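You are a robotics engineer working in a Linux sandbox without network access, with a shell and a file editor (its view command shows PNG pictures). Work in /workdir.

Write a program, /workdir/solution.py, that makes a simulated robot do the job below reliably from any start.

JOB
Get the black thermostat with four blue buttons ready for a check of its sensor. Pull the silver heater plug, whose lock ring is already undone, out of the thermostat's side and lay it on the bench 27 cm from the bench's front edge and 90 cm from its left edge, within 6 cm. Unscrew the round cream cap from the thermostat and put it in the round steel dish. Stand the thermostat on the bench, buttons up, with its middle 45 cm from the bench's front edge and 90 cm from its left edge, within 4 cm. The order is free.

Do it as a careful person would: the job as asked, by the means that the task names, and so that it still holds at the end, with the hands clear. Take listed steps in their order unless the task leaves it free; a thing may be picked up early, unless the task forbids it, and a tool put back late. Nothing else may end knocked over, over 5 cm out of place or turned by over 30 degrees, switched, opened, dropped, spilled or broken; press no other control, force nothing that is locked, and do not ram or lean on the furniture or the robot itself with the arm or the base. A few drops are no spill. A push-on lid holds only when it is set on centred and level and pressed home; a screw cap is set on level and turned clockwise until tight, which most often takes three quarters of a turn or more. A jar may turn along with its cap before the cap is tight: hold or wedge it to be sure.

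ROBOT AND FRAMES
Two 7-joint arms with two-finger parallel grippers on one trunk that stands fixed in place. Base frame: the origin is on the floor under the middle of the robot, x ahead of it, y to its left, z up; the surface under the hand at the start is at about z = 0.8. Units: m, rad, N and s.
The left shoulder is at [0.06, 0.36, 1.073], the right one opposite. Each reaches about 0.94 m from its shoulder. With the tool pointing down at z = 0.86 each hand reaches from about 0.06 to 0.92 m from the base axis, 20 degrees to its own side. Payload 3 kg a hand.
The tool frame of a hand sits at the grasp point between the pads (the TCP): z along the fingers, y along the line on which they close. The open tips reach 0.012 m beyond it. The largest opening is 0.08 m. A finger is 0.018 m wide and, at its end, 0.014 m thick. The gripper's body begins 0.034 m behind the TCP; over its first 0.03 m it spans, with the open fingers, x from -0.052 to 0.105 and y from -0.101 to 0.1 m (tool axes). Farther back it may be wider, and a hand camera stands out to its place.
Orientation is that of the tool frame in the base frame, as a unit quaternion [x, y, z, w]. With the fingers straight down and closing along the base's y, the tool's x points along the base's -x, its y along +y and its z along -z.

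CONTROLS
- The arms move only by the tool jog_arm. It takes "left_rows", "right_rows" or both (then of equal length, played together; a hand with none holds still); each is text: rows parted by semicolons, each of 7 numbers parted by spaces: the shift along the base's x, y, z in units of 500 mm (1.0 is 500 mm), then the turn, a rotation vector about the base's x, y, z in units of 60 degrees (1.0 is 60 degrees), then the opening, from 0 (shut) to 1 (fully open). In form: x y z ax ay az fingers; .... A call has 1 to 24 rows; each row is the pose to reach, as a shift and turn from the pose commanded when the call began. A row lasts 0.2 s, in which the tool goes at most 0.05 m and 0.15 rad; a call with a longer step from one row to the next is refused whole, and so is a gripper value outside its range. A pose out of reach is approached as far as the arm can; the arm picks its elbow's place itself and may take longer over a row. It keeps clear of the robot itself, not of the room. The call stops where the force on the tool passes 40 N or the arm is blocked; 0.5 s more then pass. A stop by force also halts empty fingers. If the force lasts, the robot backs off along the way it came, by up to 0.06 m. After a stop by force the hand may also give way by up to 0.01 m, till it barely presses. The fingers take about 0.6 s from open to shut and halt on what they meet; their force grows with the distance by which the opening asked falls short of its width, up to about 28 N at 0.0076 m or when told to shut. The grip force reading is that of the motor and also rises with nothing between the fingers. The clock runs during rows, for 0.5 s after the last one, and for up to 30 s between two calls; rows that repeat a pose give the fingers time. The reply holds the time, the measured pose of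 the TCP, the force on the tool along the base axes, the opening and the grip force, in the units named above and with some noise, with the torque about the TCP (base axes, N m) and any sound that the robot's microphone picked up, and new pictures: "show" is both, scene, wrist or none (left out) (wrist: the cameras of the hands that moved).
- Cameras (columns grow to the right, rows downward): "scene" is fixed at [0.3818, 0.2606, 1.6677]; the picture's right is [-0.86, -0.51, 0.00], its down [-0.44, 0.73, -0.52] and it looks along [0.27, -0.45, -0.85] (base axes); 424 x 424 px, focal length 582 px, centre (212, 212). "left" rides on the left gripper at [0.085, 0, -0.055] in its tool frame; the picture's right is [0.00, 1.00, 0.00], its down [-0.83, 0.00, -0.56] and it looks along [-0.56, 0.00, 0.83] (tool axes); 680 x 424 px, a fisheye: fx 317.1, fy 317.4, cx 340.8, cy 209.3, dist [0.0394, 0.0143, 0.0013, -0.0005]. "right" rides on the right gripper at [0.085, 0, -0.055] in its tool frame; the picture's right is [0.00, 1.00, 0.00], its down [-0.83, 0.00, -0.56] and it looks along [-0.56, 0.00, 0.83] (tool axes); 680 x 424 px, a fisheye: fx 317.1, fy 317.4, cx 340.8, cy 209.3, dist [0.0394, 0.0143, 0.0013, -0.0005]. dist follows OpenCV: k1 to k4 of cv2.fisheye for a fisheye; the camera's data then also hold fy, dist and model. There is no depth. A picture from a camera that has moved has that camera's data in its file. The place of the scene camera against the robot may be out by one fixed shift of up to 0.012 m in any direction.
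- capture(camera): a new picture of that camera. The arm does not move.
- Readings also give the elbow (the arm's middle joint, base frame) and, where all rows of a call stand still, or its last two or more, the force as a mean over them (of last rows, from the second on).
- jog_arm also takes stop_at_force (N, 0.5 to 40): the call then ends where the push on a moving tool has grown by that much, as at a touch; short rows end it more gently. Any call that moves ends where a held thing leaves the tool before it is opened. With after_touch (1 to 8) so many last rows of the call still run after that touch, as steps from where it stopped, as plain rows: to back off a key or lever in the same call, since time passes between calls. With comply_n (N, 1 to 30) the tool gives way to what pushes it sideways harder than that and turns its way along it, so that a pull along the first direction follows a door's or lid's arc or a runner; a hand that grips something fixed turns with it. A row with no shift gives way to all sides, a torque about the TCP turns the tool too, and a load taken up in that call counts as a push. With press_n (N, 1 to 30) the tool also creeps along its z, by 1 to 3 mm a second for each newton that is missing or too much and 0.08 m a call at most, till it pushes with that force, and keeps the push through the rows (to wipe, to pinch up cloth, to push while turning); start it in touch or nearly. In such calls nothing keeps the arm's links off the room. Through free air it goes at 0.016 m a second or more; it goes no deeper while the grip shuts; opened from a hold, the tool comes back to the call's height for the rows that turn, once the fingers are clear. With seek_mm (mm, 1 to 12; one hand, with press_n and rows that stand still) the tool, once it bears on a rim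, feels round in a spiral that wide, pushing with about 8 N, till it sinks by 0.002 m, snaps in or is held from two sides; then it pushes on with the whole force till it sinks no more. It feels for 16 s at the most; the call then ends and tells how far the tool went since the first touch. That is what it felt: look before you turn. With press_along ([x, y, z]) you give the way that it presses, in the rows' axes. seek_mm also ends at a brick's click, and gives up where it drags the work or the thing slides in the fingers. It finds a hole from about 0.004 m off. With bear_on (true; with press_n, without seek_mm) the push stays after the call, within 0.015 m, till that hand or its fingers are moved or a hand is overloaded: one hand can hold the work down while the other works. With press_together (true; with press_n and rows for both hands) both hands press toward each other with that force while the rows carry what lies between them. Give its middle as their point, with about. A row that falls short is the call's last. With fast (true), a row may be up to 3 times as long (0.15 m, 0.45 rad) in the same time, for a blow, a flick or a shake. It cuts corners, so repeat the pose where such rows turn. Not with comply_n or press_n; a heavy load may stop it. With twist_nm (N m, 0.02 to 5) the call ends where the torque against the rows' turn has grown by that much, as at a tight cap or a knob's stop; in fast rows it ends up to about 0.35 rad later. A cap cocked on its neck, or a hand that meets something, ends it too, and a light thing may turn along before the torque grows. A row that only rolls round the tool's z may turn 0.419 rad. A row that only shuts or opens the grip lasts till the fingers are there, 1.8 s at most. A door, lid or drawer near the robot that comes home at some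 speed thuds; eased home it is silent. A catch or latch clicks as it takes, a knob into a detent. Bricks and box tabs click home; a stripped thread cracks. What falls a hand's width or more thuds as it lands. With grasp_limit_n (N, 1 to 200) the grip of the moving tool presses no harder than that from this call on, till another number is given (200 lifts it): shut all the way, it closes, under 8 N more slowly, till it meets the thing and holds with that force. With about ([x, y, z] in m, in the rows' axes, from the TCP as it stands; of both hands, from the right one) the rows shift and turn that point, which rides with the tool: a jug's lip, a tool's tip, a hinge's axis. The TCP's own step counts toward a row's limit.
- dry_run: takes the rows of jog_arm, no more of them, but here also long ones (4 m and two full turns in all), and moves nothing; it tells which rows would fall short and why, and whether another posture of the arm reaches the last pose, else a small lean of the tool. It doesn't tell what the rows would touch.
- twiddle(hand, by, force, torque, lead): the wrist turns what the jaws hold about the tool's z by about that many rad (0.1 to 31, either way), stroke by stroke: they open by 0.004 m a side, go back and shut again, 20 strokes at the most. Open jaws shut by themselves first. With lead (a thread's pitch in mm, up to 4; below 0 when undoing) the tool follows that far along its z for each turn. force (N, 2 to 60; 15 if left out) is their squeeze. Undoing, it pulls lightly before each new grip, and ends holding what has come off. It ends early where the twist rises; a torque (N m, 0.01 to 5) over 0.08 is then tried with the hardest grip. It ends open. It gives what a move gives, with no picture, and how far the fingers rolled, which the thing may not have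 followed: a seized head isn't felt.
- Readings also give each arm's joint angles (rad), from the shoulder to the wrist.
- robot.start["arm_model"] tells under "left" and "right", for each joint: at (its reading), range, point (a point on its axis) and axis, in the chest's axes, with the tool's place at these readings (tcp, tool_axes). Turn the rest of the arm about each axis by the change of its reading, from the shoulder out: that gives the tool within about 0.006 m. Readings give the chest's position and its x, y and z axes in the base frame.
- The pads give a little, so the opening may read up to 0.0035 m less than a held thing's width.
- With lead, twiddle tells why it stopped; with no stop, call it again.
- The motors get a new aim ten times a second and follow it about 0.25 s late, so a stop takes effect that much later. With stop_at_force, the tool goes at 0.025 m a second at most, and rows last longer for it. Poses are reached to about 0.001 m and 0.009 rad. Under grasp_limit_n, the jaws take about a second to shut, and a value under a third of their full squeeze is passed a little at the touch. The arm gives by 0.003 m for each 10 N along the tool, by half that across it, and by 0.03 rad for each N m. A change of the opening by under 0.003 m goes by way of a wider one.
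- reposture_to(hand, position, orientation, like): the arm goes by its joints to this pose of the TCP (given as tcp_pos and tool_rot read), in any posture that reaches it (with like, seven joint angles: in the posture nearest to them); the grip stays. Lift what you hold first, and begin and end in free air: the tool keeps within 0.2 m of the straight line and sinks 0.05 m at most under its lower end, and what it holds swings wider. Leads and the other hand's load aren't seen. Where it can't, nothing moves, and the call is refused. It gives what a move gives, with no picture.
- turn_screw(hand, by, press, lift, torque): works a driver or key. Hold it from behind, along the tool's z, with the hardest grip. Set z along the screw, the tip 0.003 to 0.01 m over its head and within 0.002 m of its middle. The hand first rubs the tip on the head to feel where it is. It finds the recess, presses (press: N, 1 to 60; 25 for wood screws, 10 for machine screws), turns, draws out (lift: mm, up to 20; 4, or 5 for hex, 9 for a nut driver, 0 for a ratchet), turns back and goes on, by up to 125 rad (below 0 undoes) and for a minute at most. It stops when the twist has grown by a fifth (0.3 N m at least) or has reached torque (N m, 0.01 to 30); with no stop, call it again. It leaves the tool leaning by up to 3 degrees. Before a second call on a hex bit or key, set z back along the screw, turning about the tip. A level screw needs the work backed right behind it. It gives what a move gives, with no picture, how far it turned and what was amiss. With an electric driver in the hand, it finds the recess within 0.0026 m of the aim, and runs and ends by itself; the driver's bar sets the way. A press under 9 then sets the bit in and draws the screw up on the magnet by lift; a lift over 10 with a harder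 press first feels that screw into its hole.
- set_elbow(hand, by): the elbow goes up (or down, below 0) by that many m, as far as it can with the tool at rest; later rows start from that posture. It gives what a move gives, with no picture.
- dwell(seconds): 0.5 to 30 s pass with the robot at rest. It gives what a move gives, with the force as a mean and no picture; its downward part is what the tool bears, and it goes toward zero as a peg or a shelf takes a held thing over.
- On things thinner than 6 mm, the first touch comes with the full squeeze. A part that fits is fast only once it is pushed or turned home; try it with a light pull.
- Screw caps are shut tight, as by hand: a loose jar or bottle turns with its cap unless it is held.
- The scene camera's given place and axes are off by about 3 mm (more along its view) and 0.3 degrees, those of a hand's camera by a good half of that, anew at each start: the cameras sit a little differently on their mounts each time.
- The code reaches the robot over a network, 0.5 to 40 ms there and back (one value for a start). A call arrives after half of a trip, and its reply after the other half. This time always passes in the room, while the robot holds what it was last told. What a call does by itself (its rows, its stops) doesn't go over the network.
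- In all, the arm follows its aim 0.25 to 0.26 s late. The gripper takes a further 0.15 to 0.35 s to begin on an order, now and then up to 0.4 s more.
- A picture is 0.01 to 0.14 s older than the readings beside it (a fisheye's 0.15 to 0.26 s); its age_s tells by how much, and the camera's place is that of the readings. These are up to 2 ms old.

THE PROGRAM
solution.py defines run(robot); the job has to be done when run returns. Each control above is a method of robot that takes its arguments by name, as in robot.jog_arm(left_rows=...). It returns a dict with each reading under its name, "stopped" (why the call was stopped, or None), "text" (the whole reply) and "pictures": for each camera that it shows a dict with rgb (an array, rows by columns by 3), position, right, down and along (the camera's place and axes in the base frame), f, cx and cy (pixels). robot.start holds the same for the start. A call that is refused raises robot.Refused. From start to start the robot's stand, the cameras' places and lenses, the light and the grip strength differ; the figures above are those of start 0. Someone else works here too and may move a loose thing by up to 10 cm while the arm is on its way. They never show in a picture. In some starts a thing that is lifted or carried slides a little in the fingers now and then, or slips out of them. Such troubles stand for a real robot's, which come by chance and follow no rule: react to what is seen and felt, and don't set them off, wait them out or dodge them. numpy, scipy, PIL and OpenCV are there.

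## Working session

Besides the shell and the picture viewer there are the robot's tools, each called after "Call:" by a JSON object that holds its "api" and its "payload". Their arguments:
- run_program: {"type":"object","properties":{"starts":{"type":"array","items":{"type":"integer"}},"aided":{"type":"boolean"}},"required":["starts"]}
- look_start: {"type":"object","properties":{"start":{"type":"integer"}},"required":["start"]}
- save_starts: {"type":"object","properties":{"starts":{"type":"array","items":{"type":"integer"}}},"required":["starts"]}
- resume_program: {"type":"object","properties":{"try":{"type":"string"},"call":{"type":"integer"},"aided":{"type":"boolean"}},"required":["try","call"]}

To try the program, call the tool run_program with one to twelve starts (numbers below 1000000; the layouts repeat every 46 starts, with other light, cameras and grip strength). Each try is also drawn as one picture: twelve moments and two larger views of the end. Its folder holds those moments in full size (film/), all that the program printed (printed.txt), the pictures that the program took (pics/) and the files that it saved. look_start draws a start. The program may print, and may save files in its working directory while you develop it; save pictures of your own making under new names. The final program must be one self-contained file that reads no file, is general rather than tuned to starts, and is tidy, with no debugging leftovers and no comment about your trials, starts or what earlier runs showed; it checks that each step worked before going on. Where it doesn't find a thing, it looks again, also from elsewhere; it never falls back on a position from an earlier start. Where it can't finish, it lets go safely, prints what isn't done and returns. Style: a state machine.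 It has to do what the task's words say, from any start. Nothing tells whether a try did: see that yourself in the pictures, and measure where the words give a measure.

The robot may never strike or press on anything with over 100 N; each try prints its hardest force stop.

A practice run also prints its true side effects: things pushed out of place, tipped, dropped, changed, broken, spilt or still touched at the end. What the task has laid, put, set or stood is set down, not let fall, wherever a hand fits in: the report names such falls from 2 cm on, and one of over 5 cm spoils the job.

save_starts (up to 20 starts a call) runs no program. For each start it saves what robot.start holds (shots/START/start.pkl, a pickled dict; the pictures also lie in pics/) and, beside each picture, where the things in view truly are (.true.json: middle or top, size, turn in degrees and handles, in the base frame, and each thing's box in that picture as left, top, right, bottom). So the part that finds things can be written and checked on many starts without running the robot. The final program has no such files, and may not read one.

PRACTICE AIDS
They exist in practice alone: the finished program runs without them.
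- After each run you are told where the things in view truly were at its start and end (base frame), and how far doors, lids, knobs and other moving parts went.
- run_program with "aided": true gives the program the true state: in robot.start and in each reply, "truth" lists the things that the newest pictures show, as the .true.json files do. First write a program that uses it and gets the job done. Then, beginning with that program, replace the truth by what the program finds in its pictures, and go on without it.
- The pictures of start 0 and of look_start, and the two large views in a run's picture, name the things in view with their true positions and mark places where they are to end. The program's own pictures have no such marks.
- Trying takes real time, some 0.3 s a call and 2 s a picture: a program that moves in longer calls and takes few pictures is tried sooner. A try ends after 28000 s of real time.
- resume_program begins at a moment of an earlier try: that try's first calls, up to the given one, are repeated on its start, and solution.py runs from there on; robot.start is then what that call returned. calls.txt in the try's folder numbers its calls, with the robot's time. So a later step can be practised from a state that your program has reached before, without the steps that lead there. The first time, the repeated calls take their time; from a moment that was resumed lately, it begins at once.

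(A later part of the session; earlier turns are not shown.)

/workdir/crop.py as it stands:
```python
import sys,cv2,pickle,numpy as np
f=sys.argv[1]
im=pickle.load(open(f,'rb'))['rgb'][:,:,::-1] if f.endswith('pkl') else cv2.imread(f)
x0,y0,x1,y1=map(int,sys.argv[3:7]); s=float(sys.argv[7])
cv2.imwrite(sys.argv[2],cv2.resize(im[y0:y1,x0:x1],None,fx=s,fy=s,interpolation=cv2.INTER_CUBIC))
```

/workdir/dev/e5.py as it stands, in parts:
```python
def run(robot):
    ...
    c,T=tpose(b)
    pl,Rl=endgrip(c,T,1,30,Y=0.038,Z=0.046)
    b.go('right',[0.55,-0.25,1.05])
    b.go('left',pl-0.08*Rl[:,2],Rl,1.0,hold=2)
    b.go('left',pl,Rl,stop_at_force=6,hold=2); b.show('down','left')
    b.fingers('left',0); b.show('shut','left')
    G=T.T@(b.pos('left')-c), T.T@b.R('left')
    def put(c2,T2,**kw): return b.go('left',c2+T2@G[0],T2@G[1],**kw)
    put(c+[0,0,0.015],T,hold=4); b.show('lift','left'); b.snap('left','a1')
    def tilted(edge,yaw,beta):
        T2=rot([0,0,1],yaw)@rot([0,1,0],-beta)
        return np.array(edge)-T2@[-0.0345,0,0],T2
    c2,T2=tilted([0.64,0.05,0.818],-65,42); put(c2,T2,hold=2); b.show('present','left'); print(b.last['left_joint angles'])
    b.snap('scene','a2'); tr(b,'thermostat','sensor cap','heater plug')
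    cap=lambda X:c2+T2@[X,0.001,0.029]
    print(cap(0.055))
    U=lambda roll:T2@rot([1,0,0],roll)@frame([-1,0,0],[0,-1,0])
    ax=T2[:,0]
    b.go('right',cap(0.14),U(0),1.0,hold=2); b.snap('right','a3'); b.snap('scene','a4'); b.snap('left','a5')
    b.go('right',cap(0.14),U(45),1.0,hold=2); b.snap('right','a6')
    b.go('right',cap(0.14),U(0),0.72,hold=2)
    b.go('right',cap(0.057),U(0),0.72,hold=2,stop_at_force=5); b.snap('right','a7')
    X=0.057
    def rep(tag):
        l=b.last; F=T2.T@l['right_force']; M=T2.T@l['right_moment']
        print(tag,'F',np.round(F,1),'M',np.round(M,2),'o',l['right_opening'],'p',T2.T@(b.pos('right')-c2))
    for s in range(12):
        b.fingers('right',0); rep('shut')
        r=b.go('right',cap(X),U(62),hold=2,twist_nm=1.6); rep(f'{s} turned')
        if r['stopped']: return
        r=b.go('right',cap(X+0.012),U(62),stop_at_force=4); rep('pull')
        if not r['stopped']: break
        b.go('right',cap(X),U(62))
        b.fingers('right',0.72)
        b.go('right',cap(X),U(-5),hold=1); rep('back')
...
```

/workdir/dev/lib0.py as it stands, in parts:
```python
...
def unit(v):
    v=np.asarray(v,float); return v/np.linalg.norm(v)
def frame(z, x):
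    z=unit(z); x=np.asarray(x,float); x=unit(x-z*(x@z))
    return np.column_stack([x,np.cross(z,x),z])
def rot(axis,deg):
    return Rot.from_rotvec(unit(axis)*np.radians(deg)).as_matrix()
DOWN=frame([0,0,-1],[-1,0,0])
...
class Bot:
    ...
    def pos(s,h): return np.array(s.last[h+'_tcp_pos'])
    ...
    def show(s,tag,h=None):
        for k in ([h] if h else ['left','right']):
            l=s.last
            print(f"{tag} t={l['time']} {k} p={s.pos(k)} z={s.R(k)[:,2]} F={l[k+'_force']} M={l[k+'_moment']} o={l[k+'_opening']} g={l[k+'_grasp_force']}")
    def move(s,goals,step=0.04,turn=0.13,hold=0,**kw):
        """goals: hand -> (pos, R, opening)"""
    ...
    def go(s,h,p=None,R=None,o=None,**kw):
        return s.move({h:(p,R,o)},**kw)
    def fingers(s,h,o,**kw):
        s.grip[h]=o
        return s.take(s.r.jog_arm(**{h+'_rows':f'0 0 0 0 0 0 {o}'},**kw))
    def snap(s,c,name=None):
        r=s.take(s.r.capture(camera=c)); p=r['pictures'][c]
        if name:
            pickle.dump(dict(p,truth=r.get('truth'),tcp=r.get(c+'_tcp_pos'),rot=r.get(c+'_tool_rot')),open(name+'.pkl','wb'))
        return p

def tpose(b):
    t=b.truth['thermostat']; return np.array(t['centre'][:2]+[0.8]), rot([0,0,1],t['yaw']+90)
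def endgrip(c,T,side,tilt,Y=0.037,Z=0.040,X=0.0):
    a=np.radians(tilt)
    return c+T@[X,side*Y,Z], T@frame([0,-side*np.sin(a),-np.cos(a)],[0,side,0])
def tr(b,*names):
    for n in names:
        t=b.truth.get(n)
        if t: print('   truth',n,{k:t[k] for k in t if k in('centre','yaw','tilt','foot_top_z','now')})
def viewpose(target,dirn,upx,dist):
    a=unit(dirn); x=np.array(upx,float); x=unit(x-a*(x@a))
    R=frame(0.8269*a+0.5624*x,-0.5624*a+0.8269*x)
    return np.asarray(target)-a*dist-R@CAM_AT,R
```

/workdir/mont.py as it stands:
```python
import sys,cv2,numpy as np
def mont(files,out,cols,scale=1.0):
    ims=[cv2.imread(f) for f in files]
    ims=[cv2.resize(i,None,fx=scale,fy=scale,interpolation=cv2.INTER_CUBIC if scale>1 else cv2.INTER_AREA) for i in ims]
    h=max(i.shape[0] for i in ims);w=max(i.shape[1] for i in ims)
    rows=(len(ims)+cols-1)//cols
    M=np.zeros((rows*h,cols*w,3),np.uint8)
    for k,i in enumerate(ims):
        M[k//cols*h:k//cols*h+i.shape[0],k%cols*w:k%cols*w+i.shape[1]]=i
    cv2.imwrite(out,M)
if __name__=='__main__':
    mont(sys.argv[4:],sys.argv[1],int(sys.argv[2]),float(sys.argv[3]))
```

View /workdir/v/a.png

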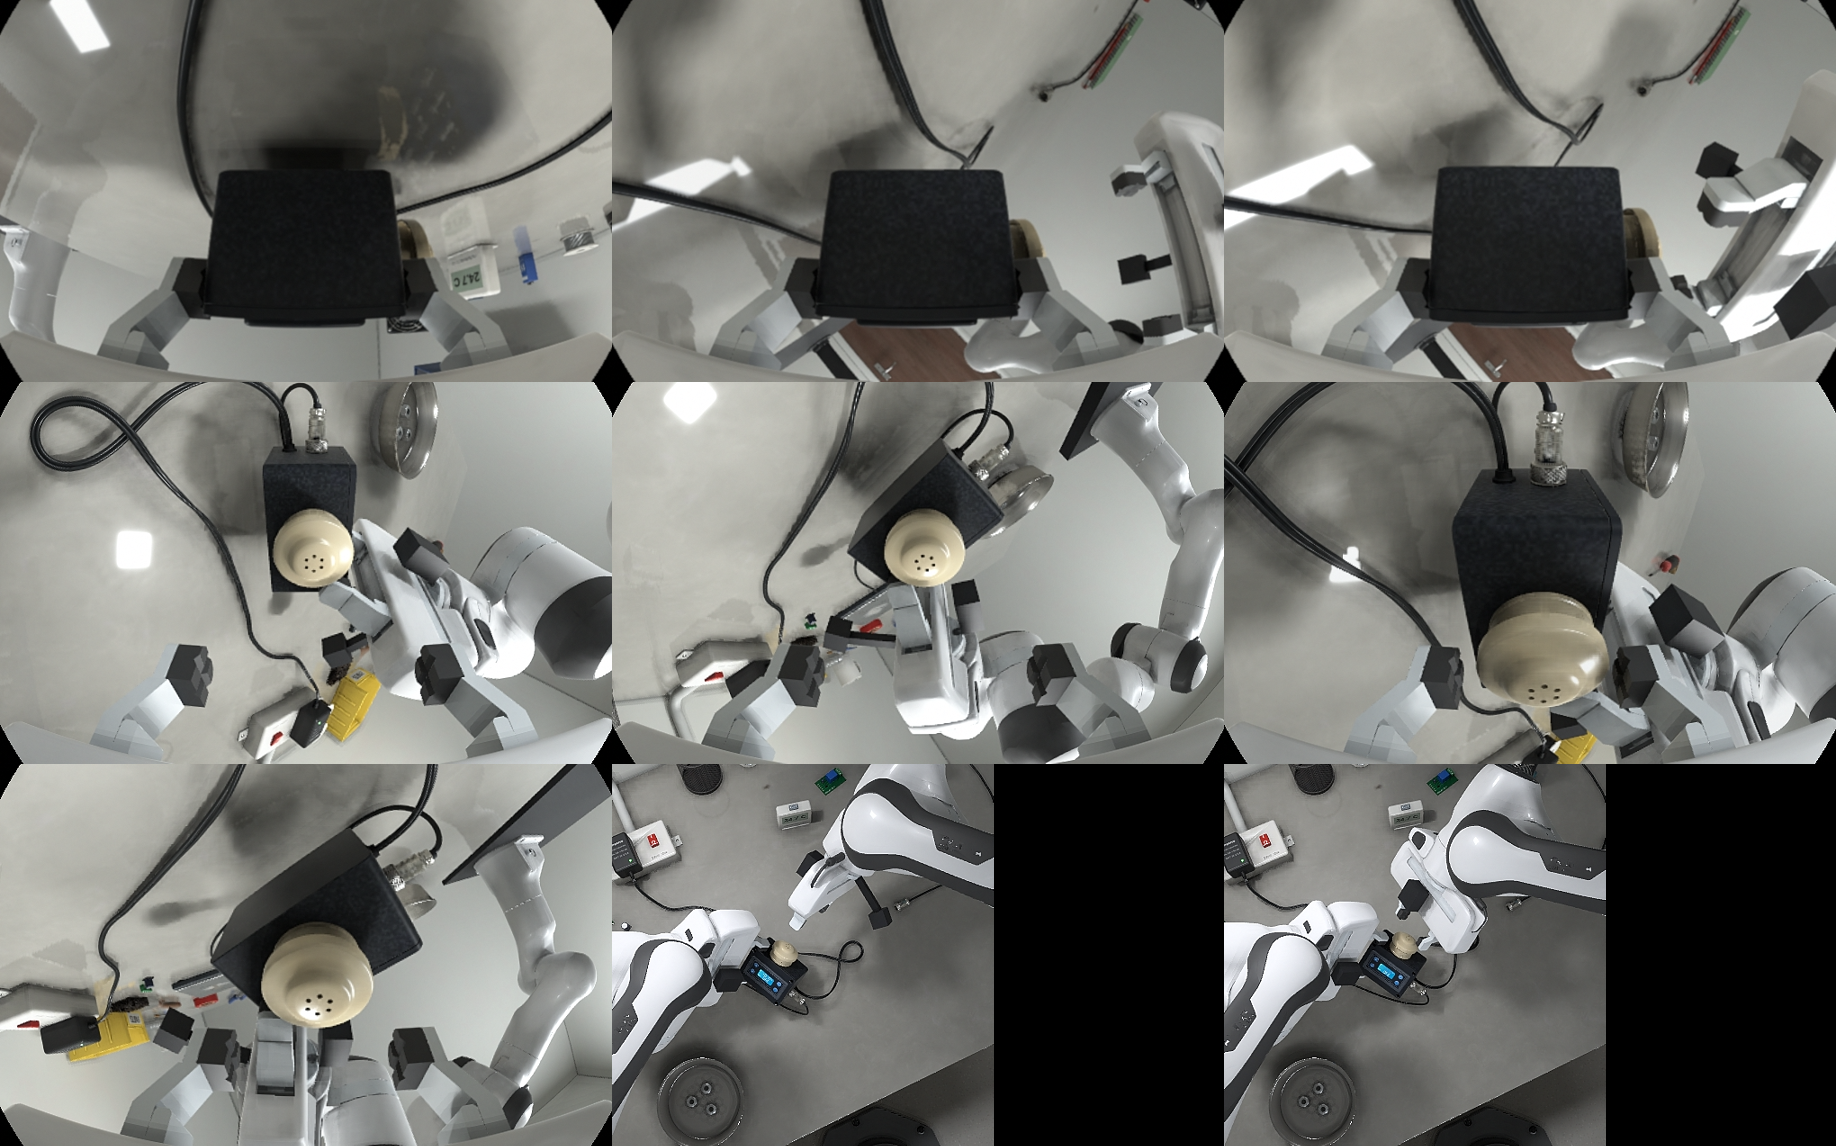

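```bash
cd /workdir; python3 - <<'E'
s=open('dev/e5.py').read()
i=s.index("    for s in range(12):")
s=s[:i]+'''    for s in range(30):
        b.fingers('right',0)
        r=b.go('right',cap(X),U(62),hold=3,twist_nm=1.6); f0=np.dot(b.last['right_force'],ax); m0=np.dot(b.last['right_moment'],ax)
        if r['stopped']: return
        r=b.go('right',cap(X+0.005),U(62),hold=3); f1=np.dot(b.last['right_force'],ax)
        t=b.truth
        print(s,f'f0 {f0:.1f} m0 {m0:.2f} f1 {f1:.1f}',b.last['right_opening'],np.round(T2.T@(b.pos('left')-c2),4),np.round(ax@(np.array(t['sensor cap']['centre'])-t['sensor housing']['centre']),4),t['sensor cap']['yaw'])
        if f1>-2 and f0-f1<2: break
        b.go('right',cap(X),U(62))
        b.fingers('right',0.72)
        b.go('right',cap(X),U(-5),hold=1)
    b.go('right',cap(X+0.05),U(62),stop_at_force=6); rep('away'); b.snap('right','a8'); b.snap('scene','a9'); b.snap('left','a10'); tr(b,'thermostat','sensor cap','heater plug')
'''
s=s.replace("; b.snap('left','a1')","").replace("; b.snap('right','a3'); b.snap('scene','a4'); b.snap('left','a5')","").replace("    b.go('right',cap(0.14),U(45),1.0,hold=2); b.snap('right','a6')\n","")
open('dev/e5.py','w').write(s)
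E
cat dev/lib0.py dev/e5.py > solution.py
```

```text
(no output)
```

Call:
{"api": "run_program", "payload": {"starts": [4], "aided": true}}

```text
start 4: the program ran to its end; ended at 218 s after 109 calls; force stops 0; side effects: thermostat tipped; thermostat is still touched; sensor housing is still touched; picture: runs/011_start4/film.png
truly, at the start (base frame, m): heater plug middle [0.714, -0.013, 0.832], turned 104.0 degrees; sensor housing middle [0.762, 0.051, 0.829], slid to 0.0 (shut 0.0, open 0.0); thermostat middle [0.72, 0.05, 0.828], turned -90.0 degrees; fan lock ring middle [0.665, -0.225, 0.808], turned to 360.0 degrees (shut 0.0, open 360.0); fan plug middle [0.666, -0.236, 0.807], turned 11.0 degrees; nut middle [0.508, 0.236, 0.818], turned -40.0 degrees; nut middle [0.498, 0.268, 0.818], turned -70.0 degrees; nut middle [0.472, 0.242, 0.818], turned -90.0 degrees; steel parts dish middle [0.49, 0.25, 0.821], turned -90.0 degrees; heater lock ring middle [0.714, -0.002, 0.832], turned to 360.0 degrees (shut 0.0, open 360.0); heater lead middle [0.695, 0.122, 0.805]; sensor cap middle [0.775, 0.051, 0.829], turned -90.0 degrees; supply lead middle [0.779, -0.009, 0.807]; warming plate middle [0.765, 0.41, 0.808], turned -90.0 degrees; fan lead middle [0.782, -0.432, 0.802]; capacitor middle [0.85, 0.265, 0.807], turned -60.0 degrees
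truly, at the end (base frame, m): heater plug middle [0.595, 0.027, 0.862], turned -51.0 degrees; sensor housing middle [0.666, 0.03, 0.898], slid to 0.0 (shut 0.0, open 0.0); thermostat middle [0.651, 0.056, 0.868], turned -146.0 degrees; work bench top [0.75, 0.05, 0.8], turned -90.0 degrees; output socket middle [0.606, 0.035, 0.863], slid to 0.0 (shut 0.0, open 0.0); heater lock ring middle [0.604, 0.033, 0.863], turned to 360.0 degrees (shut 0.0, open 360.0); supply lead middle [0.711, 0.023, 0.815]; heater lead middle [0.65, 0.152, 0.809]; sensor cap middle [0.678, -0.067, 0.808], turned 91.0 degrees; nut middle [0.508, 0.236, 0.818], turned -40.0 degrees; fan lock ring middle [0.665, -0.225, 0.808], turned to 360.0 degrees (shut 0.0, open 360.0); fan plug middle [0.666, -0.236, 0.807], turned 11.0 degrees; capacitor middle [0.85, 0.265, 0.807], turned -60.0 degrees; steel parts dish middle [0.49, 0.25, 0.821], turned -90.0 degrees; nut middle [0.498, 0.268, 0.818], turned -70.0 degrees; nut middle [0.472, 0.242, 0.818], turned -90.0 degrees
truly, parts that move: sensor housing slides from 0 (shut) to 0 (open) mm: 0 at the start, 0 to 0 on the way, 0 at the end; fan lock ring turns from 0 (shut) to 360 (open) degrees: 360 at the start, 360 to 360 on the way, 360 at the end; heater lock ring turns from 0 (shut) to 360 (open) degrees: 360 at the start, 360 to 360 on the way, 360 at the end; fan rotor turns from 0 (shut) to 360 (open) degrees: -0 at the start, -0 to -0 on the way, -0 at the end; socket switch turns from -12 (shut) to 12 (open) degrees: 12 at the start, 12 to 12 on the way, 12 at the end; unit button slides from 0 (shut) to 2 (open) mm: -0 at the start, -0 to -0 on the way, -0 at the end; output socket slides from 0 (shut) to 0 (open) mm: 0 at the start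, 0 to 0 on the way, 0 at the end
down t=8.6 left p=[0.7189 0.0878 0.8456] z=[-0.0006 -0.4988 -0.8667] F=[-0.2, 0.9, -0.4] M=[-0.01, 0.01, 0.0] o=0.08 g=0.1
shut t=10.3 left p=[0.719  0.0879 0.8457] z=[-0.0006 -0.4988 -0.8667] F=[-0.3, 0.2, 0.2] M=[0.0, -0.02, -0.02] o=0.0691 g=44.4
lift t=11.8 left p=[0.7184 0.0875 0.8609] z=[-0.0024 -0.4949 -0.8689] F=[-0.2, 0.1, -2.2] M=[0.1, 0.02, -0.01] o=0.0691 g=44.2
present t=14.9 left p=[0.672  0.0716 0.8741] z=[-0.205  -0.7351 -0.6462] F=[-0.2, 0.1, -2.1] M=[0.06, -0.08, 0.05] o=0.0691 g=44.4
[-0.349, 0.864, 0.745, 1.707, 0.442, 0.841, -3.012]
   truth thermostat {'centre': [0.642, 0.045, 0.861], 'yaw': -154.0, 'tilt': 42, 'foot_top_z': [0.817, 0.906]}
   truth sensor cap {'centre': [0.661, 0.008, 0.899], 'yaw': -154.0, 'tilt': 48, 'foot_top_z': [0.876, 0.921]}
   truth heater plug {'centre': [0.583, 0.024, 0.861], 'yaw': -65.0, 'tilt': 90, 'foot_top_z': [0.851, 0.87]}
[0.6608 0.0077 0.8994]
0 f0 2.8 m0 -0.02 f1 -3.6 0.0451 [0.0008 0.0367 0.0472] 0.014 -103.0
1 f0 3.8 m0 -0.04 f1 -0.1 0.0455 [0.0007 0.0374 0.0475] 0.0137 -14.0
2 f0 3.8 m0 0.00 f1 -5.9 0.0457 [0.0014 0.0384 0.0489] 0.014 37.0
3 f0 3.3 m0 -0.06 f1 -0.8 0.045 [0.0009 0.0373 0.0476] 0.0147 107.0
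4 f0 2.5 m0 0.01 f1 -1.1 0.046 [0.0007 0.0376 0.048 ] 0.015 -176.0
5 f0 2.8 m0 -0.05 f1 -5.8 0.0451 [0.0012 0.0382 0.0485] 0.015 -127.0
6 f0 3.6 m0 -0.01 f1 -1.6 0.0456 [0.0006 0.0373 0.0475] 0.0157 -43.0
7 f0 3.0 m0 -0.03 f1 -5.7 0.0455 [0.0013 0.0383 0.0487] 0.0163 20.0
8 f0 4.1 m0 -0.01 f1 -2.3 0.0451 [0.0001 0.0377 0.0476] 0.018 74.0
9 f0 3.0 m0 -0.41 f1 -0.8 0.0454 [0.0018 0.0369 0.0501] 0.0177 141.0
10 f0 4.8 m0 -0.33 f1 0.2 0.0447 [0.0013 0.037  0.0505] 0.019 -169.0
11 f0 5.3 m0 -0.57 f1 -1.3 0.0434 [0.0012 0.0411 0.0561] 0.019 -145.0
12 f0 1.7 m0 -0.32 f1 -1.5 0.0344 [0.0015 0.042  0.0523] -0.0035 90.0
13 f0 2.0 m0 -0.88 f1 -3.1 0.0327 [0.0012 0.043  0.0567] -0.0025 92.0
14 f0 1.1 m0 -0.78 f1 -1.0 0.0336 [0.0022 0.0429 0.056 ] -0.0022 92.0
15 f0 0.8 m0 -0.58 f1 -4.8 0.0395 [0.0031 0.0349 0.0482] 0.0053 92.0
STOPPED stopped in row 11 (right hand): the held thing left the tool; the commanded pose is now the measured one
```

```bash
cd /workdir; cat > dev/e6.py <<'E'
def run(robot):
    b=Bot(robot); b.snap('scene')
    import builtins
    log=open('log.txt','w')
    def print(*a): builtins.print(*a,file=log,flush=True)
    globals()['print']=print
    seen={}
    def watch(tag):
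        for n in ('thermostat','steel parts dish','sensor cap','heater plug'):
            t=b.truth.get(n)
            if t and (n not in seen or np.linalg.norm(np.array(t['centre'])-seen[n])>0.003):
                seen[n]=np.array(t['centre']); print('   ',tag,b.last['time'],n,t['centre'],t['yaw'],t['tilt'])
    def snap(c,name): b.snap(c,name); watch(name)
    watch('start')
    c0,T0=tpose(b); goal=c0+[0.09,-0.05,0]; pgoal=c0+[-0.09,-0.05,0]
    Z=[0,0,1]; LP=([0.45,0.62,1.12],rot([0,1,0],20)@DOWN); RP=([0.45,-0.35,1.12],rot([0,1,0],20)@DOWN)
    b.move({'left':(*LP,1.0),'right':(*RP,1.0)},hold=2); snap('left','s1'); snap('right','s2'); snap('scene','s3')
    b.go('left',[0.45,0.40,1.12],hold=2); snap('left','s4')
    def look(h,az,name,c):
        d=rot(Z,az)@unit([0.45,0,-0.89]); p,R=viewpose(c+[0,0,0.056],d,-(rot(Z,az)@[1,0,0]),0.2); b.go(h,p,R,hold=2); snap(h,name)
    c,T=tpose(b); look('right',0,'t1',c); look('right',90,'t2',c); b.go('right',b.pos('right')+[-0.05,-0.1,0.1]); b.go('right',*RP)
    c,T=tpose(b); look('left',0,'t3',c); look('left',-90,'t4',c)
    def grasp(tag):
        for k in range(3):
            c,T=tpose(b); pl,Rl=endgrip(c,T,1,28,Y=0.038,Z=0.045)
            b.go('left',pl+[0,0,0.075]+T[:,1]*0.01,Rl,1.0,hold=2); snap('left',tag+str(k))
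            if np.linalg.norm(tpose(b)[0]-c)<0.002: break
        b.go('left',pl-0.03*Rl[:,2],Rl)
        b.go('left',pl,Rl,stop_at_force=6,hold=2); b.fingers('left',0); b.show('shut','left'); snap('left',tag+'h')
        return c,T,(T.T@(b.cmd['left'][0]-c), T.T@b.cmd['left'][1])
    c,T,G=grasp('g')
    def put(c2,T2,**kw): return b.go('left',c2+T2@G[0],T2@G[1],**kw)
    def tilted(edge,yaw,beta):
        T2=rot(Z,yaw)@rot([0,1,0],-beta); return np.array(edge)-T2@[-0.0345,0,0],T2
    up=np.array([0,0,0.0015]); E=np.array([0.63,0.05,0.8015])
    put(c+up,T); put(*tilted(E,-68,0),step=0.02,hold=2); b.show('slid','left'); snap('scene','p0')
    for be in (12,25,38): c2,T2=tilted(E+[0,0,0.001],-68,be); put(c2,T2)
    put(c2,T2,hold=3); b.show('present','left'); snap('left','p1')
    X=0.056; cap=lambda X:c2+T2@[X,0.001,0.029]; ax=T2[:,0]
    U=lambda roll:T2@rot([1,0,0],roll)@frame([-1,0,0],[0,-1,0])
    b.go('right',cap(0.2),U(0),1.0); b.go('right',cap(0.12),U(0),0.75,hold=2); snap('right','c0'); snap('scene','c1')
    b.go('right',cap(X),U(-5),0.75,hold=2,stop_at_force=5)
    free=False
    for s in range(14):
        if s%3==0: snap('right',f'u{s}')
        b.fingers('right',0)
        r=b.go('right',cap(X),U(60),hold=3,twist_nm=1.6); f0=np.dot(b.last['right_force'],ax); m0=np.dot(b.last['right_moment'],ax)
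        if r['stopped']: return
        fs=[]
        for d in (0.004,0.007,0.010,0.014):
            b.go('right',cap(X+d),U(60),hold=3); fs.append(np.dot(b.last['right_force'],ax))
            if fs[-1]<-3.5: break
        else: free=True
        print(s,f't {b.last["time"]} f0 {f0:.1f} m0 {m0:.2f}',np.round(fs,1),b.last['right_opening'],b.last['left_opening'],b.last['left_force']); watch('stroke')
        if free: break
        b.go('right',cap(X),U(60)); b.fingers('right',0.75); X+=0.0003
        b.go('right',cap(X),U(-5),hold=2)
    b.go('right',cap(X+0.05),U(60),hold=2); snap('right','c2'); snap('left','c3'); b.show('off','right')
    Rc=rot(Z,40)@DOWN
    b.go('right',[0.62,-0.13,0.92],Rc); b.go('right',[0.55,-0.12,0.85],Rc,hold=2); snap('right','c4'); b.show('wait','right')
    for be in (25,12,0): put(*tilted(E,-68,be))
    rest=goal+[-0.09,0.05,0]
    put(rest+up,np.eye(3),step=0.02,hold=2); b.show('rest','left'); put(rest-2*up,np.eye(3),stop_at_force=4); b.show('set','left')
    b.fingers('left',1); b.go('left',b.pos('left')-0.08*b.R('left')[:,2]); b.go('left',[0.6,0.35,1.05]); b.go('left',*LP,hold=2); snap('scene','r0'); snap('left','r1')
    D=np.array(b.truth['steel parts dish']['centre'][:2]+[0.8]); dd=unit([-0.5,-0.85,0])
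    Rd=rot(Z,60)@DOWN
    b.go('right',D+dd*0.14+[0,0,0.05],Rd); b.go('right',D+dd*0.12+[0,0,0.075],Rd,hold=2); snap('right','d0')
    D=np.array(b.truth['steel parts dish']['centre'][:2]+[0.8]); S=D+[0.0,-0.036,0]
    b.go('right',S+[0,0,0.07],Rd,hold=2); snap('right','d1')
    b.go('right',S+[0,0,0.015],Rd,stop_at_force=2.5); b.show('dish','right'); watch('dish'); b.fingers('right',0.72); b.go('right',S+[0,0,0.07]); b.go('right',S+[-0.02,-0.04,0.16],o=1.0,hold=2); snap('right','d2')
    b.go('right',[0.5,-0.1,1.05],DOWN); b.go('right',*RP,hold=2); snap('left','d3'); snap('scene','d4')
    b.go('left',[0.6,0.3,1.05],rot(Z,-60)@DOWN)
    c,T,G=grasp('k')
    pr,Rr=endgrip(c,T,-1,15,Y=0.067,Z=0.035,X=-0.006)
    b.go('right',pr-0.15*Rr[:,2],Rr,0.4); b.go('right',pr-0.06*Rr[:,2],Rr,0.4,hold=2); snap('right','q0')
    b.go('right',pr,Rr,stop_at_force=6,hold=1); b.fingers('right',0); b.show('plug','right')
    b.go('right',pr-T[:,1]*0.028,Rr,step=0.004,hold=2); b.show('pulled','right'); snap('right','q1')
    R2=rot(Z,-50)@Rr
    b.go('right',pr-T[:,1]*0.035-T[:,0]*0.07,Rr); b.go('right',pgoal+[-0.005,-0.01,0.03],R2,hold=2); watch('over')
    b.go('right',pgoal+[-0.005,-0.01,0.005],R2,stop_at_force=2.5); b.show('lay','right'); b.fingers('right',0.4)
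    b.go('right',b.pos('right')+[0,0,0.05]); b.go('right',b.pos('right')+[-0.02,-0.05,0.06],o=1.0,hold=2); snap('right','q2'); b.go('right',*RP)
    put(c+up,T); put(goal+up,rot(Z,20),step=0.02,hold=2); b.show('goal','left'); put(goal-2*up,rot(Z,20),stop_at_force=4); b.show('set','left')
    b.fingers('left',1); b.go('left',b.pos('left')-0.08*b.R('left')[:,2],hold=2); snap('left','e0'); b.go('left',[0.6,0.35,1.05]); b.go('left',*LP,hold=2); snap('scene','e1')
    p,R=viewpose(pgoal,[0.3,0,-0.95],[-1,0,0],0.22); b.go('right',p,R,hold=2); snap('right','e2'); b.go('right',*RP)
E
cat dev/lib0.py dev/e6.py > solution.py
```

```text
(no output)
```

Call:
{"api": "run_program", "payload": {"starts": [3], "aided": true}}

```text
start 3: the program ran to its end; ended at 297 s after 195 calls; force stops 0; side effects: none; picture: runs/012_start3/film.png
truly, at the start (base frame, m): heater plug middle [0.764, -0.013, 0.832], turned 104.0 degrees; sensor housing middle [0.812, 0.051, 0.829], slid to 0.0 (shut 0.0, open 0.0); thermostat middle [0.77, 0.05, 0.828], turned -90.0 degrees; fan lock ring middle [0.715, -0.225, 0.808], turned to 360.0 degrees (shut 0.0, open 360.0); nut middle [0.522, 0.242, 0.818], turned -90.0 degrees; nut middle [0.548, 0.268, 0.818], turned -70.0 degrees; fan plug middle [0.716, -0.236, 0.807], turned 11.0 degrees; steel parts dish middle [0.54, 0.25, 0.821], turned -90.0 degrees; nut middle [0.558, 0.236, 0.818], turned -40.0 degrees; heater lock ring middle [0.764, -0.002, 0.832], turned to 360.0 degrees (shut 0.0, open 360.0); supply lead middle [0.829, -0.009, 0.807]; fan lead middle [0.832, -0.432, 0.802]; unit button middle [0.965, -0.12, 0.858], slid to -0.0 (shut 0.0, open 0.002); heater lead middle [0.745, 0.122, 0.805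]; fan rotor middle [0.964, -0.349, 0.856], turned to -0.0 degrees (shut 0.0, open 360.0); sensor cap middle [0.825, 0.051, 0.829], turned -90.0 degrees
truly, at the end (base frame, m): heater plug middle [0.686, 0.001, 0.807], turned 166.0 degrees; sensor housing middle [0.897, 0.014, 0.829], slid to 0.0 (shut 0.0, open 0.0); thermostat middle [0.858, -0.001, 0.828], turned -70.0 degrees; work bench top [0.8, 0.05, 0.8], turned -90.0 degrees; cross screwdriver middle [0.72, 0.65, 0.815], turned -78.0 degrees; fan plug middle [0.716, -0.236, 0.807], turned 11.0 degrees; fan lock ring middle [0.715, -0.225, 0.808], turned to 360.0 degrees (shut 0.0, open 360.0)
truly, parts that move: sensor housing slides from 0 (shut) to 0 (open) mm: 0 at the start, 0 to 0 on the way, 0 at the end; fan lock ring turns from 0 (shut) to 360 (open) degrees: 360 at the start, 360 to 360 on the way, 360 at the end; heater lock ring turns from 0 (shut) to 360 (open) degrees: 360 at the start, 360 to 360 on the way, 360 at the end; unit button slides from 0 (shut) to 2 (open) mm: -0 at the start, -0 to -0 on the way, -0 at the end; fan rotor turns from 0 (shut) to 360 (open) degrees: -0 at the start, -0 to -0 on the way, -0 at the end; power button slides from 0 (shut) to 1 (open) mm: -0 at the start, -0 to -0 on the way, -0 at the end; settings button slides from 0 (shut) to 1 (open) mm: -0 at the start, -0 to -0 on the way, -0 at the end; down arrow button slides from 0 (shut) to 1 (open) mm: -0 at the start, -0 to -0 on the way, -0 at the end
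```

```bash
cd /workdir; D=runs/012_start3; cut -c1-150 $D/log.txt; for a in s1 s2 s4 t1 p0 p1 c1 c2 r0 d0 d1 d2 q1 q2 e1 e2; do python3 crop.py $D/$a.pkl v/$a.png 0 0 680 424 0.7; done; python3 mont.py v/a.png 4 1 v/{s1,s2,s4,t1,p0,p1,c1,c2,r0,d0,d1,d2,q1,q2,e1,e2}.png
```

```text
    start 0.0 thermostat [0.77, 0.05, 0.828] -90.0 0
    start 0.0 steel parts dish [0.54, 0.25, 0.821] -90.0 0
    start 0.0 sensor cap [0.825, 0.051, 0.829] -90.0 90
    start 0.0 heater plug [0.764, -0.013, 0.832] 104.0 90
shut t=27.5 left p=[0.7698 0.0875 0.8457] z=[-0.0003 -0.4666 -0.8844] F=[-0.1, -0.2, 0.7] M=[0.01, 0.04, -0.02] o=0.0695 g=35.8
slid t=31.2 left p=[0.6786 0.033  0.8461] z=[-0.4365 -0.1736 -0.8828] F=[-0.2, 0.7, -0.1] M=[0.02, -0.14, 0.0] o=0.0695 g=36.3
    p0 31.2 thermostat [0.644, 0.019, 0.828] -158.0 0
    p0 31.2 sensor cap [0.665, -0.032, 0.829] -158.0 90
    p0 31.2 heater plug [0.583, 0.001, 0.833] 131.0 90
present t=35.3 left p=[0.6653 0.0649 0.8593] z=[-0.2324 -0.6797 -0.6957] F=[-0.5, 0.3, -2.5] M=[0.07, -0.1, 0.01] o=0.0695 g=35.7
    p1 35.3 thermostat [0.634, 0.041, 0.845] -158.0 38
    p1 35.3 sensor cap [0.651, 0.001, 0.88] -158.0 52
    p1 35.3 heater plug [0.574, 0.024, 0.845] -68.0 90
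0 t 51.5 f0 2.7 m0 -0.06 [-2.  -6.7] 0.0452 0.0695 [1.4, -5.4, 0.5]
    stroke 51.5 thermostat [0.635, 0.038, 0.845] -156.0 38
    stroke 51.5 sensor cap [0.652, -0.002, 0.88] -113.0 52
    stroke 51.5 heater plug [0.575, 0.02, 0.843] -64.0 92
1 t 61.9 f0 1.5 m0 0.01 [-4.9] 0.0458 0.0695 [2.4, -2.1, -0.2]
2 t 72.7 f0 2.1 m0 0.01 [-3.8] 0.045 0.0695 [0.1, -3.3, -1.1]
3 t 83.0 f0 0.8 m0 -0.04 [-4.] 0.0459 0.0695 [1.0, -2.5, 0.9]
4 t 93.4 f0 0.5 m0 0.06 [-5.1] 0.0453 0.0695 [2.0, -5.1, -0.3]
5 t 103.7 f0 0.6 m0 0.08 [-3.9] 0.0458 0.0695 [2.3, -2.9, 0.0]
6 t 114.2 f0 1.0 m0 0.01 [-5.3] 0.0451 0.0695 [2.1, -2.7, 0.4]
7 t 126.0 f0 -0.0 m0 -0.04 [-2.7 -6.1] 0.046 0.0695 [1.7, -4.4, 2.0]
8 t 137.8 f0 -0.7 m0 -0.02 [-2.6 -4.9] 0.0456 0.0695 [3.7, -2.8, 0.3]
    stroke 137.8 sensor cap [0.655, -0.004, 0.882] 49.0 52
9 t 150.2 f0 -0.6 m0 -0.01 [-4.8] 0.0457 0.0695 [-1.2, -1.6, 3.3]
10 t 164.2 f0 2.5 m0 -0.32 [ 0.5 -3.2 -6.7] 0.0446 0.0695 [2.0, 2.5, 16.1]
    stroke 164.2 thermostat [0.64, 0.04, 0.851] -154.0 40
    stroke 164.2 sensor cap [0.659, -0.001, 0.891] 116.0 51
    stroke 164.2 heater plug [0.581, 0.019, 0.847] -60.0 93
11 t 175.9 f0 -0.0 m0 -0.13 [-5.1] 0.0458 0.0695 [0.3, -3.2, 5.3]
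    stroke 175.9 thermostat [0.636, 0.038, 0.846] -155.0 39
    stroke 175.9 sensor cap [0.655, -0.005, 0.884] 136.0 52
    stroke 175.9 heater plug [0.576, 0.019, 0.842] -61.0 93
12 t 188.7 f0 0.2 m0 -0.13 [-5.] 0.0452 0.0695 [0.4, -2.6, 5.3]
13 t 200.0 f0 0.3 m0 -0.13 [-5.1] 0.0458 0.0695 [1.3, -2.5, 4.4]
off t=207.3 right p=[ 0.6697 -0.0391  0.9127] z=[-0.2945  0.7316 -0.6149] F=[-0.8, -0.1, -0.4] M=[-0.03, 0.01, 0.0] o=0.06 g=0.0
wait t=211.2 right p=[ 0.552  -0.119   0.8499] z=[ 0.0026 -0.0012 -1.    ] F=[-0.1, 0.2, -0.5] M=[-0.01, -0.01, -0.03] o=0.06 g=0.0
rest t=217.0 left p=[0.7699 0.0888 0.8473] z=[-0.0003 -0.4769 -0.8789] F=[1.1, 1.1, 0.4] M=[-0.18, -0.08, -0.01] o=0.0695 g=36.2
STOPPED stopped in row 1 (left hand): the force on the tool changed by as much as was asked; the commanded pose now lies on the row's line
set t=218.0 left p=[0.7694 0.0885 0.8463] z=[-0.0038 -0.4769 -0.8789] F=[-0.4, -0.7, -2.4] M=[-0.03, -0.02, 0.0] o=0.0695 g=35.9
    r0 226.1 thermostat [0.77, 0.051, 0.828] -90.0 0
    r0 226.1 sensor cap [0.831, 0.051, 0.829] -90.0 92
    r0 226.1 heater plug [0.763, -0.012, 0.832] 94.0 90
STOPPED stopped in row 1 (right hand): the force on the tool changed by as much as was asked; the commanded pose now lies on the row's lin
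dish t=232.4 right p=[0.5392 0.2139 0.8541] z=[ 0.0065 -0.0032 -1.    ] F=[0.4, -0.1, 1.0] M=[-0.01, -0.02, 0.07] o=0.0599 g=0.0
shut t=251.9 left p=[0.7678 0.0875 0.8466] z=[ 0.0048 -0.4603 -0.8878] F=[0.1, 0.2, 0.0] M=[-0.03, 0.05, -0.03] o=0.0692 g=36.0
plug t=260.9 right p=[ 0.7655 -0.0148  0.8318] z=[-0.0076  0.2623 -0.965 ] F=[-3.7, 0.2, 0.6] M=[0.04, 0.01, -0.01] o=0.0124 g=36.4
pulled t=263.4 right p=[ 0.7668 -0.0422  0.833 ] z=[-0.0046  0.2621 -0.965 ] F=[0.2, 1.5, 0.0] M=[-0.01, 0.01, 0.02] o=0.0124 g=36.0
    q1 263.4 heater plug [0.767, -0.039, 0.834] 29.0 90
    over 268.2 heater plug [0.68, -0.007, 0.829] -78.0 90
STOPPED stopped in row 1 (right hand): the force on the tool changed by as much as was asked; the commanded pose now lies on the row's lin
lay t=269.7 right p=[ 0.6776 -0.0087  0.8142] z=[ 0.1944  0.1665 -0.9667] F=[-0.1, -0.8, 0.7] M=[0.01, 0.0, 0.04] o=0.0124 g=36.1
    q2 273.4 heater plug [0.686, 0.001, 0.807] 166.0 92
goal t=279.6 left p=[0.8452 0.0334 0.8475] z=[ 0.1612 -0.4306 -0.888 ] F=[-0.3, -0.3, 0.1] M=[0.08, 0.0, -0.02] o=0.0692 g=36.5
set t=280.3 left p=[0.8452 0.0335 0.8465] z=[ 0.16   -0.4321 -0.8875] F=[1.7, -0.6, 3.0] M=[0.05, 0.14, -0.05] o=0.0692 g=35.8
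    e0 283.5 thermostat [0.858, -0.001, 0.828] -70.0 0
    e0 283.5 sensor cap [0.916, 0.02, 0.829] -69.0 92
```

View /workdir/v/a.png

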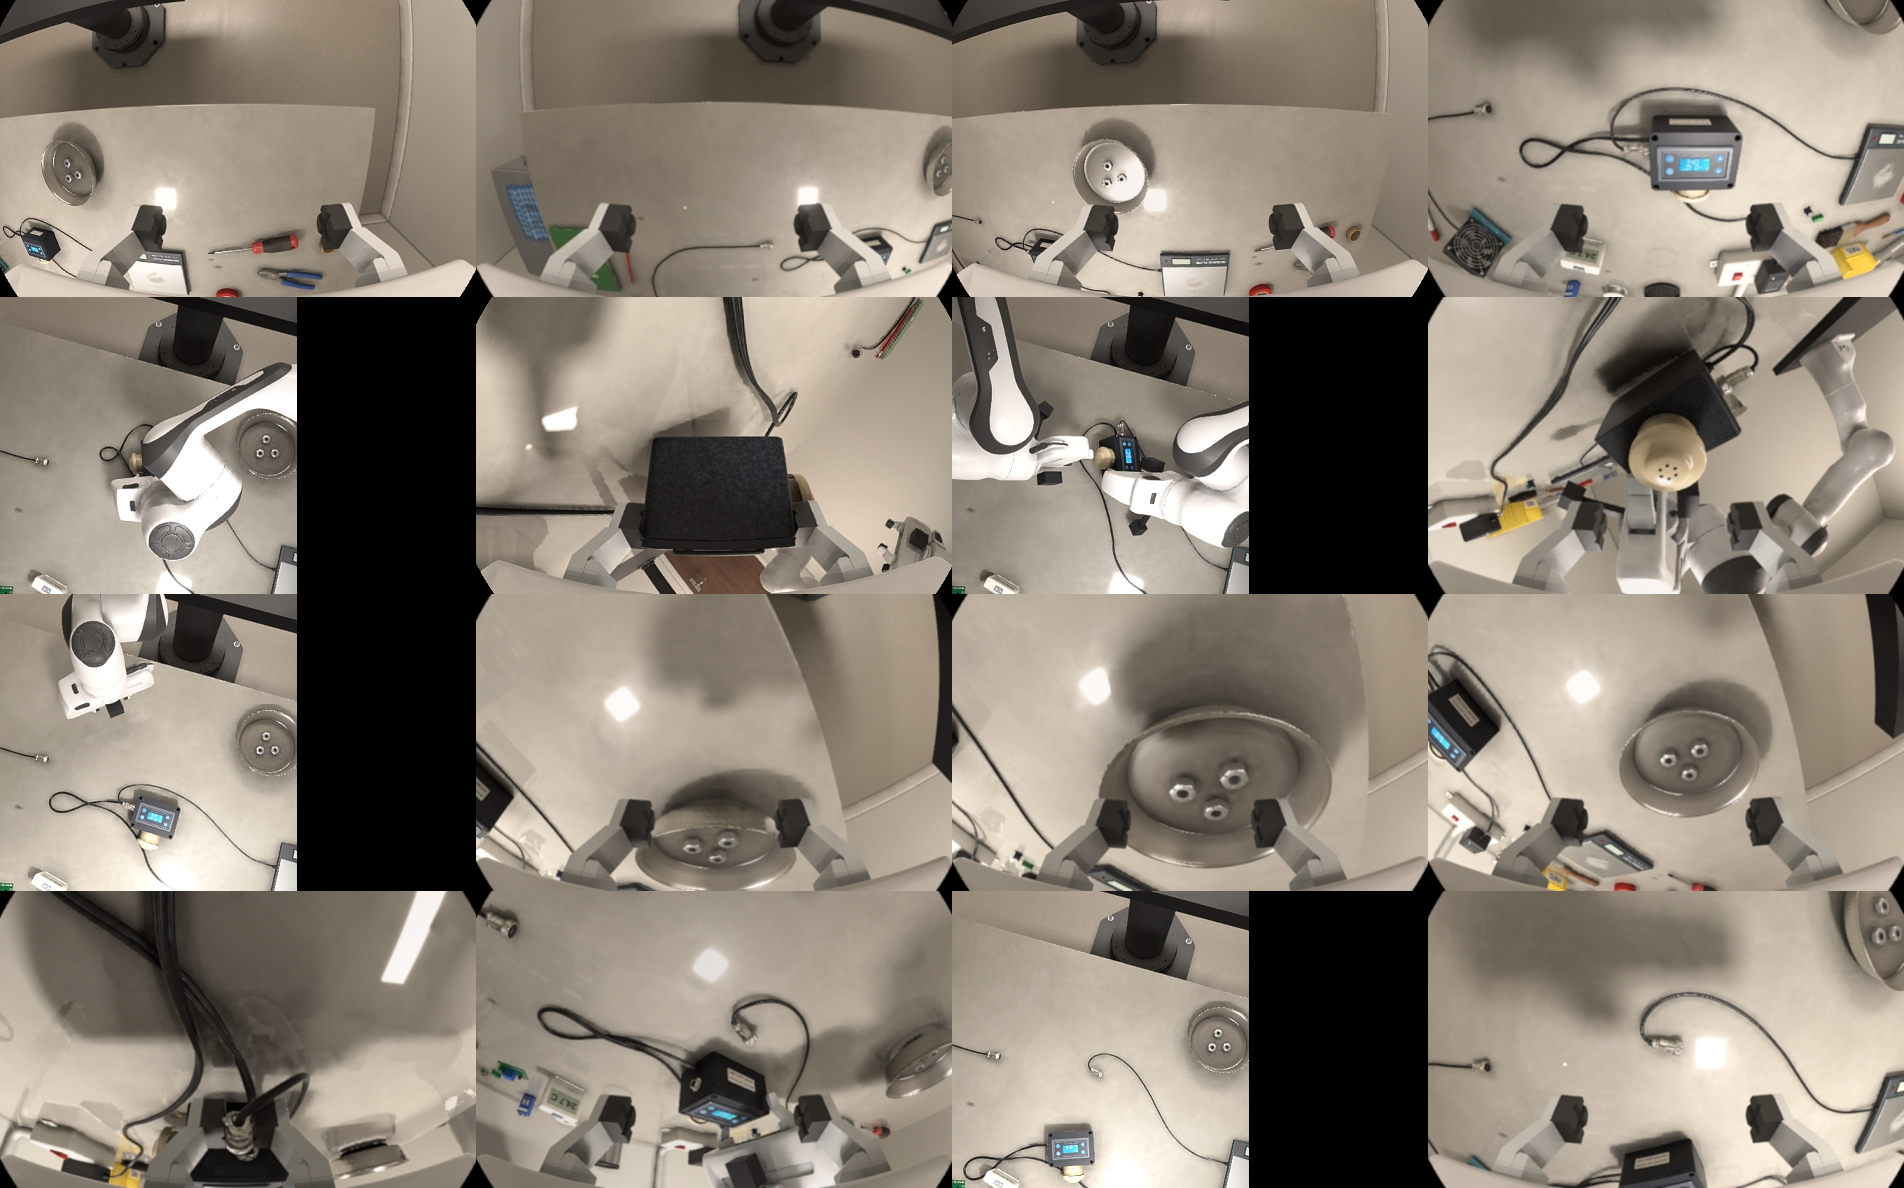

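```bash
cd /workdir; D=runs/012_start3; awk '$2>112 && $2<133' $D/calls.txt | tr '\n' ';'; cat > dev/e7.py <<'E'
def run(robot):
    b=Bot(robot); b.snap('scene'); b.snap('right')
    b.grip['right']=0.75
    Z=[0,0,1]
    def tilted(edge,yaw,beta):
        T2=rot(Z,yaw)@rot([0,1,0],-beta); return np.array(edge)-T2@[-0.0345,0,0],T2
    c2,T2=tilted([0.63,0.05,0.8025],-68,38)
    X=0.058; cap=lambda X:c2+T2@[X,0.001,0.029]; ax=T2[:,0]
    U=lambda roll:T2@rot([1,0,0],roll)@frame([-1,0,0],[0,-1,0])
    def rep(tag):
        l=b.last; t=b.truth
        print(tag,'F',np.round(T2.T@l['right_force'],1),'M',np.round(T2.T@l['right_moment'],2),l['right_opening'],'p',np.round(1000*T2.T@(b.pos('right')-cap(0)),1),'cap',np.round(1000*T2.T@(np.array(t['sensor cap']['centre'])-t['thermostat']['centre'])),t['sensor cap']['yaw'],t['sensor cap']['tilt'])
    rep('start')
    for s in range(4):
        b.fingers('right',0); rep('shut')
        b.go('right',cap(X+0.005),U(-5),hold=2); rep('tension')
        for roll in (10,25,42,60):
            b.go('right',cap(X+0.005),U(roll),hold=2); rep(f'turn{roll}')
        if np.dot(b.last['right_force'],ax)>-2.5:
            for d in (0.008,0.011,0.015,0.02):
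                b.go('right',cap(X+d),U(60),hold=2); rep('pull')
                if np.dot(b.last['right_force'],ax)<-5: break
            else: break
        b.go('right',cap(X),U(60)); b.fingers('right',0.75); X+=0.0003
        b.go('right',cap(X),U(-5),hold=1); rep('back')
    b.go('right',cap(X+0.05),U(60),hold=2,stop_at_force=8); b.snap('right','c2'); b.snap('left','c3'); rep('off')
E
cat dev/lib0.py dev/e7.py > solution.py
```

```text
78 112.9 s jog_arm;79 114.2 s jog_arm;80 114.9 s jog_arm;81 116.1 s jog_arm;82 118.8 s jog_arm;83 120.4 s jog_arm;84 123.3 s jog_arm;85 124.7 s jog_arm;86 126.0 s jog_arm;87 126.7 s jog_arm;88 127.8 s jog_arm;89 130.6 s jog_arm;90 132.2 s jog_arm;
```

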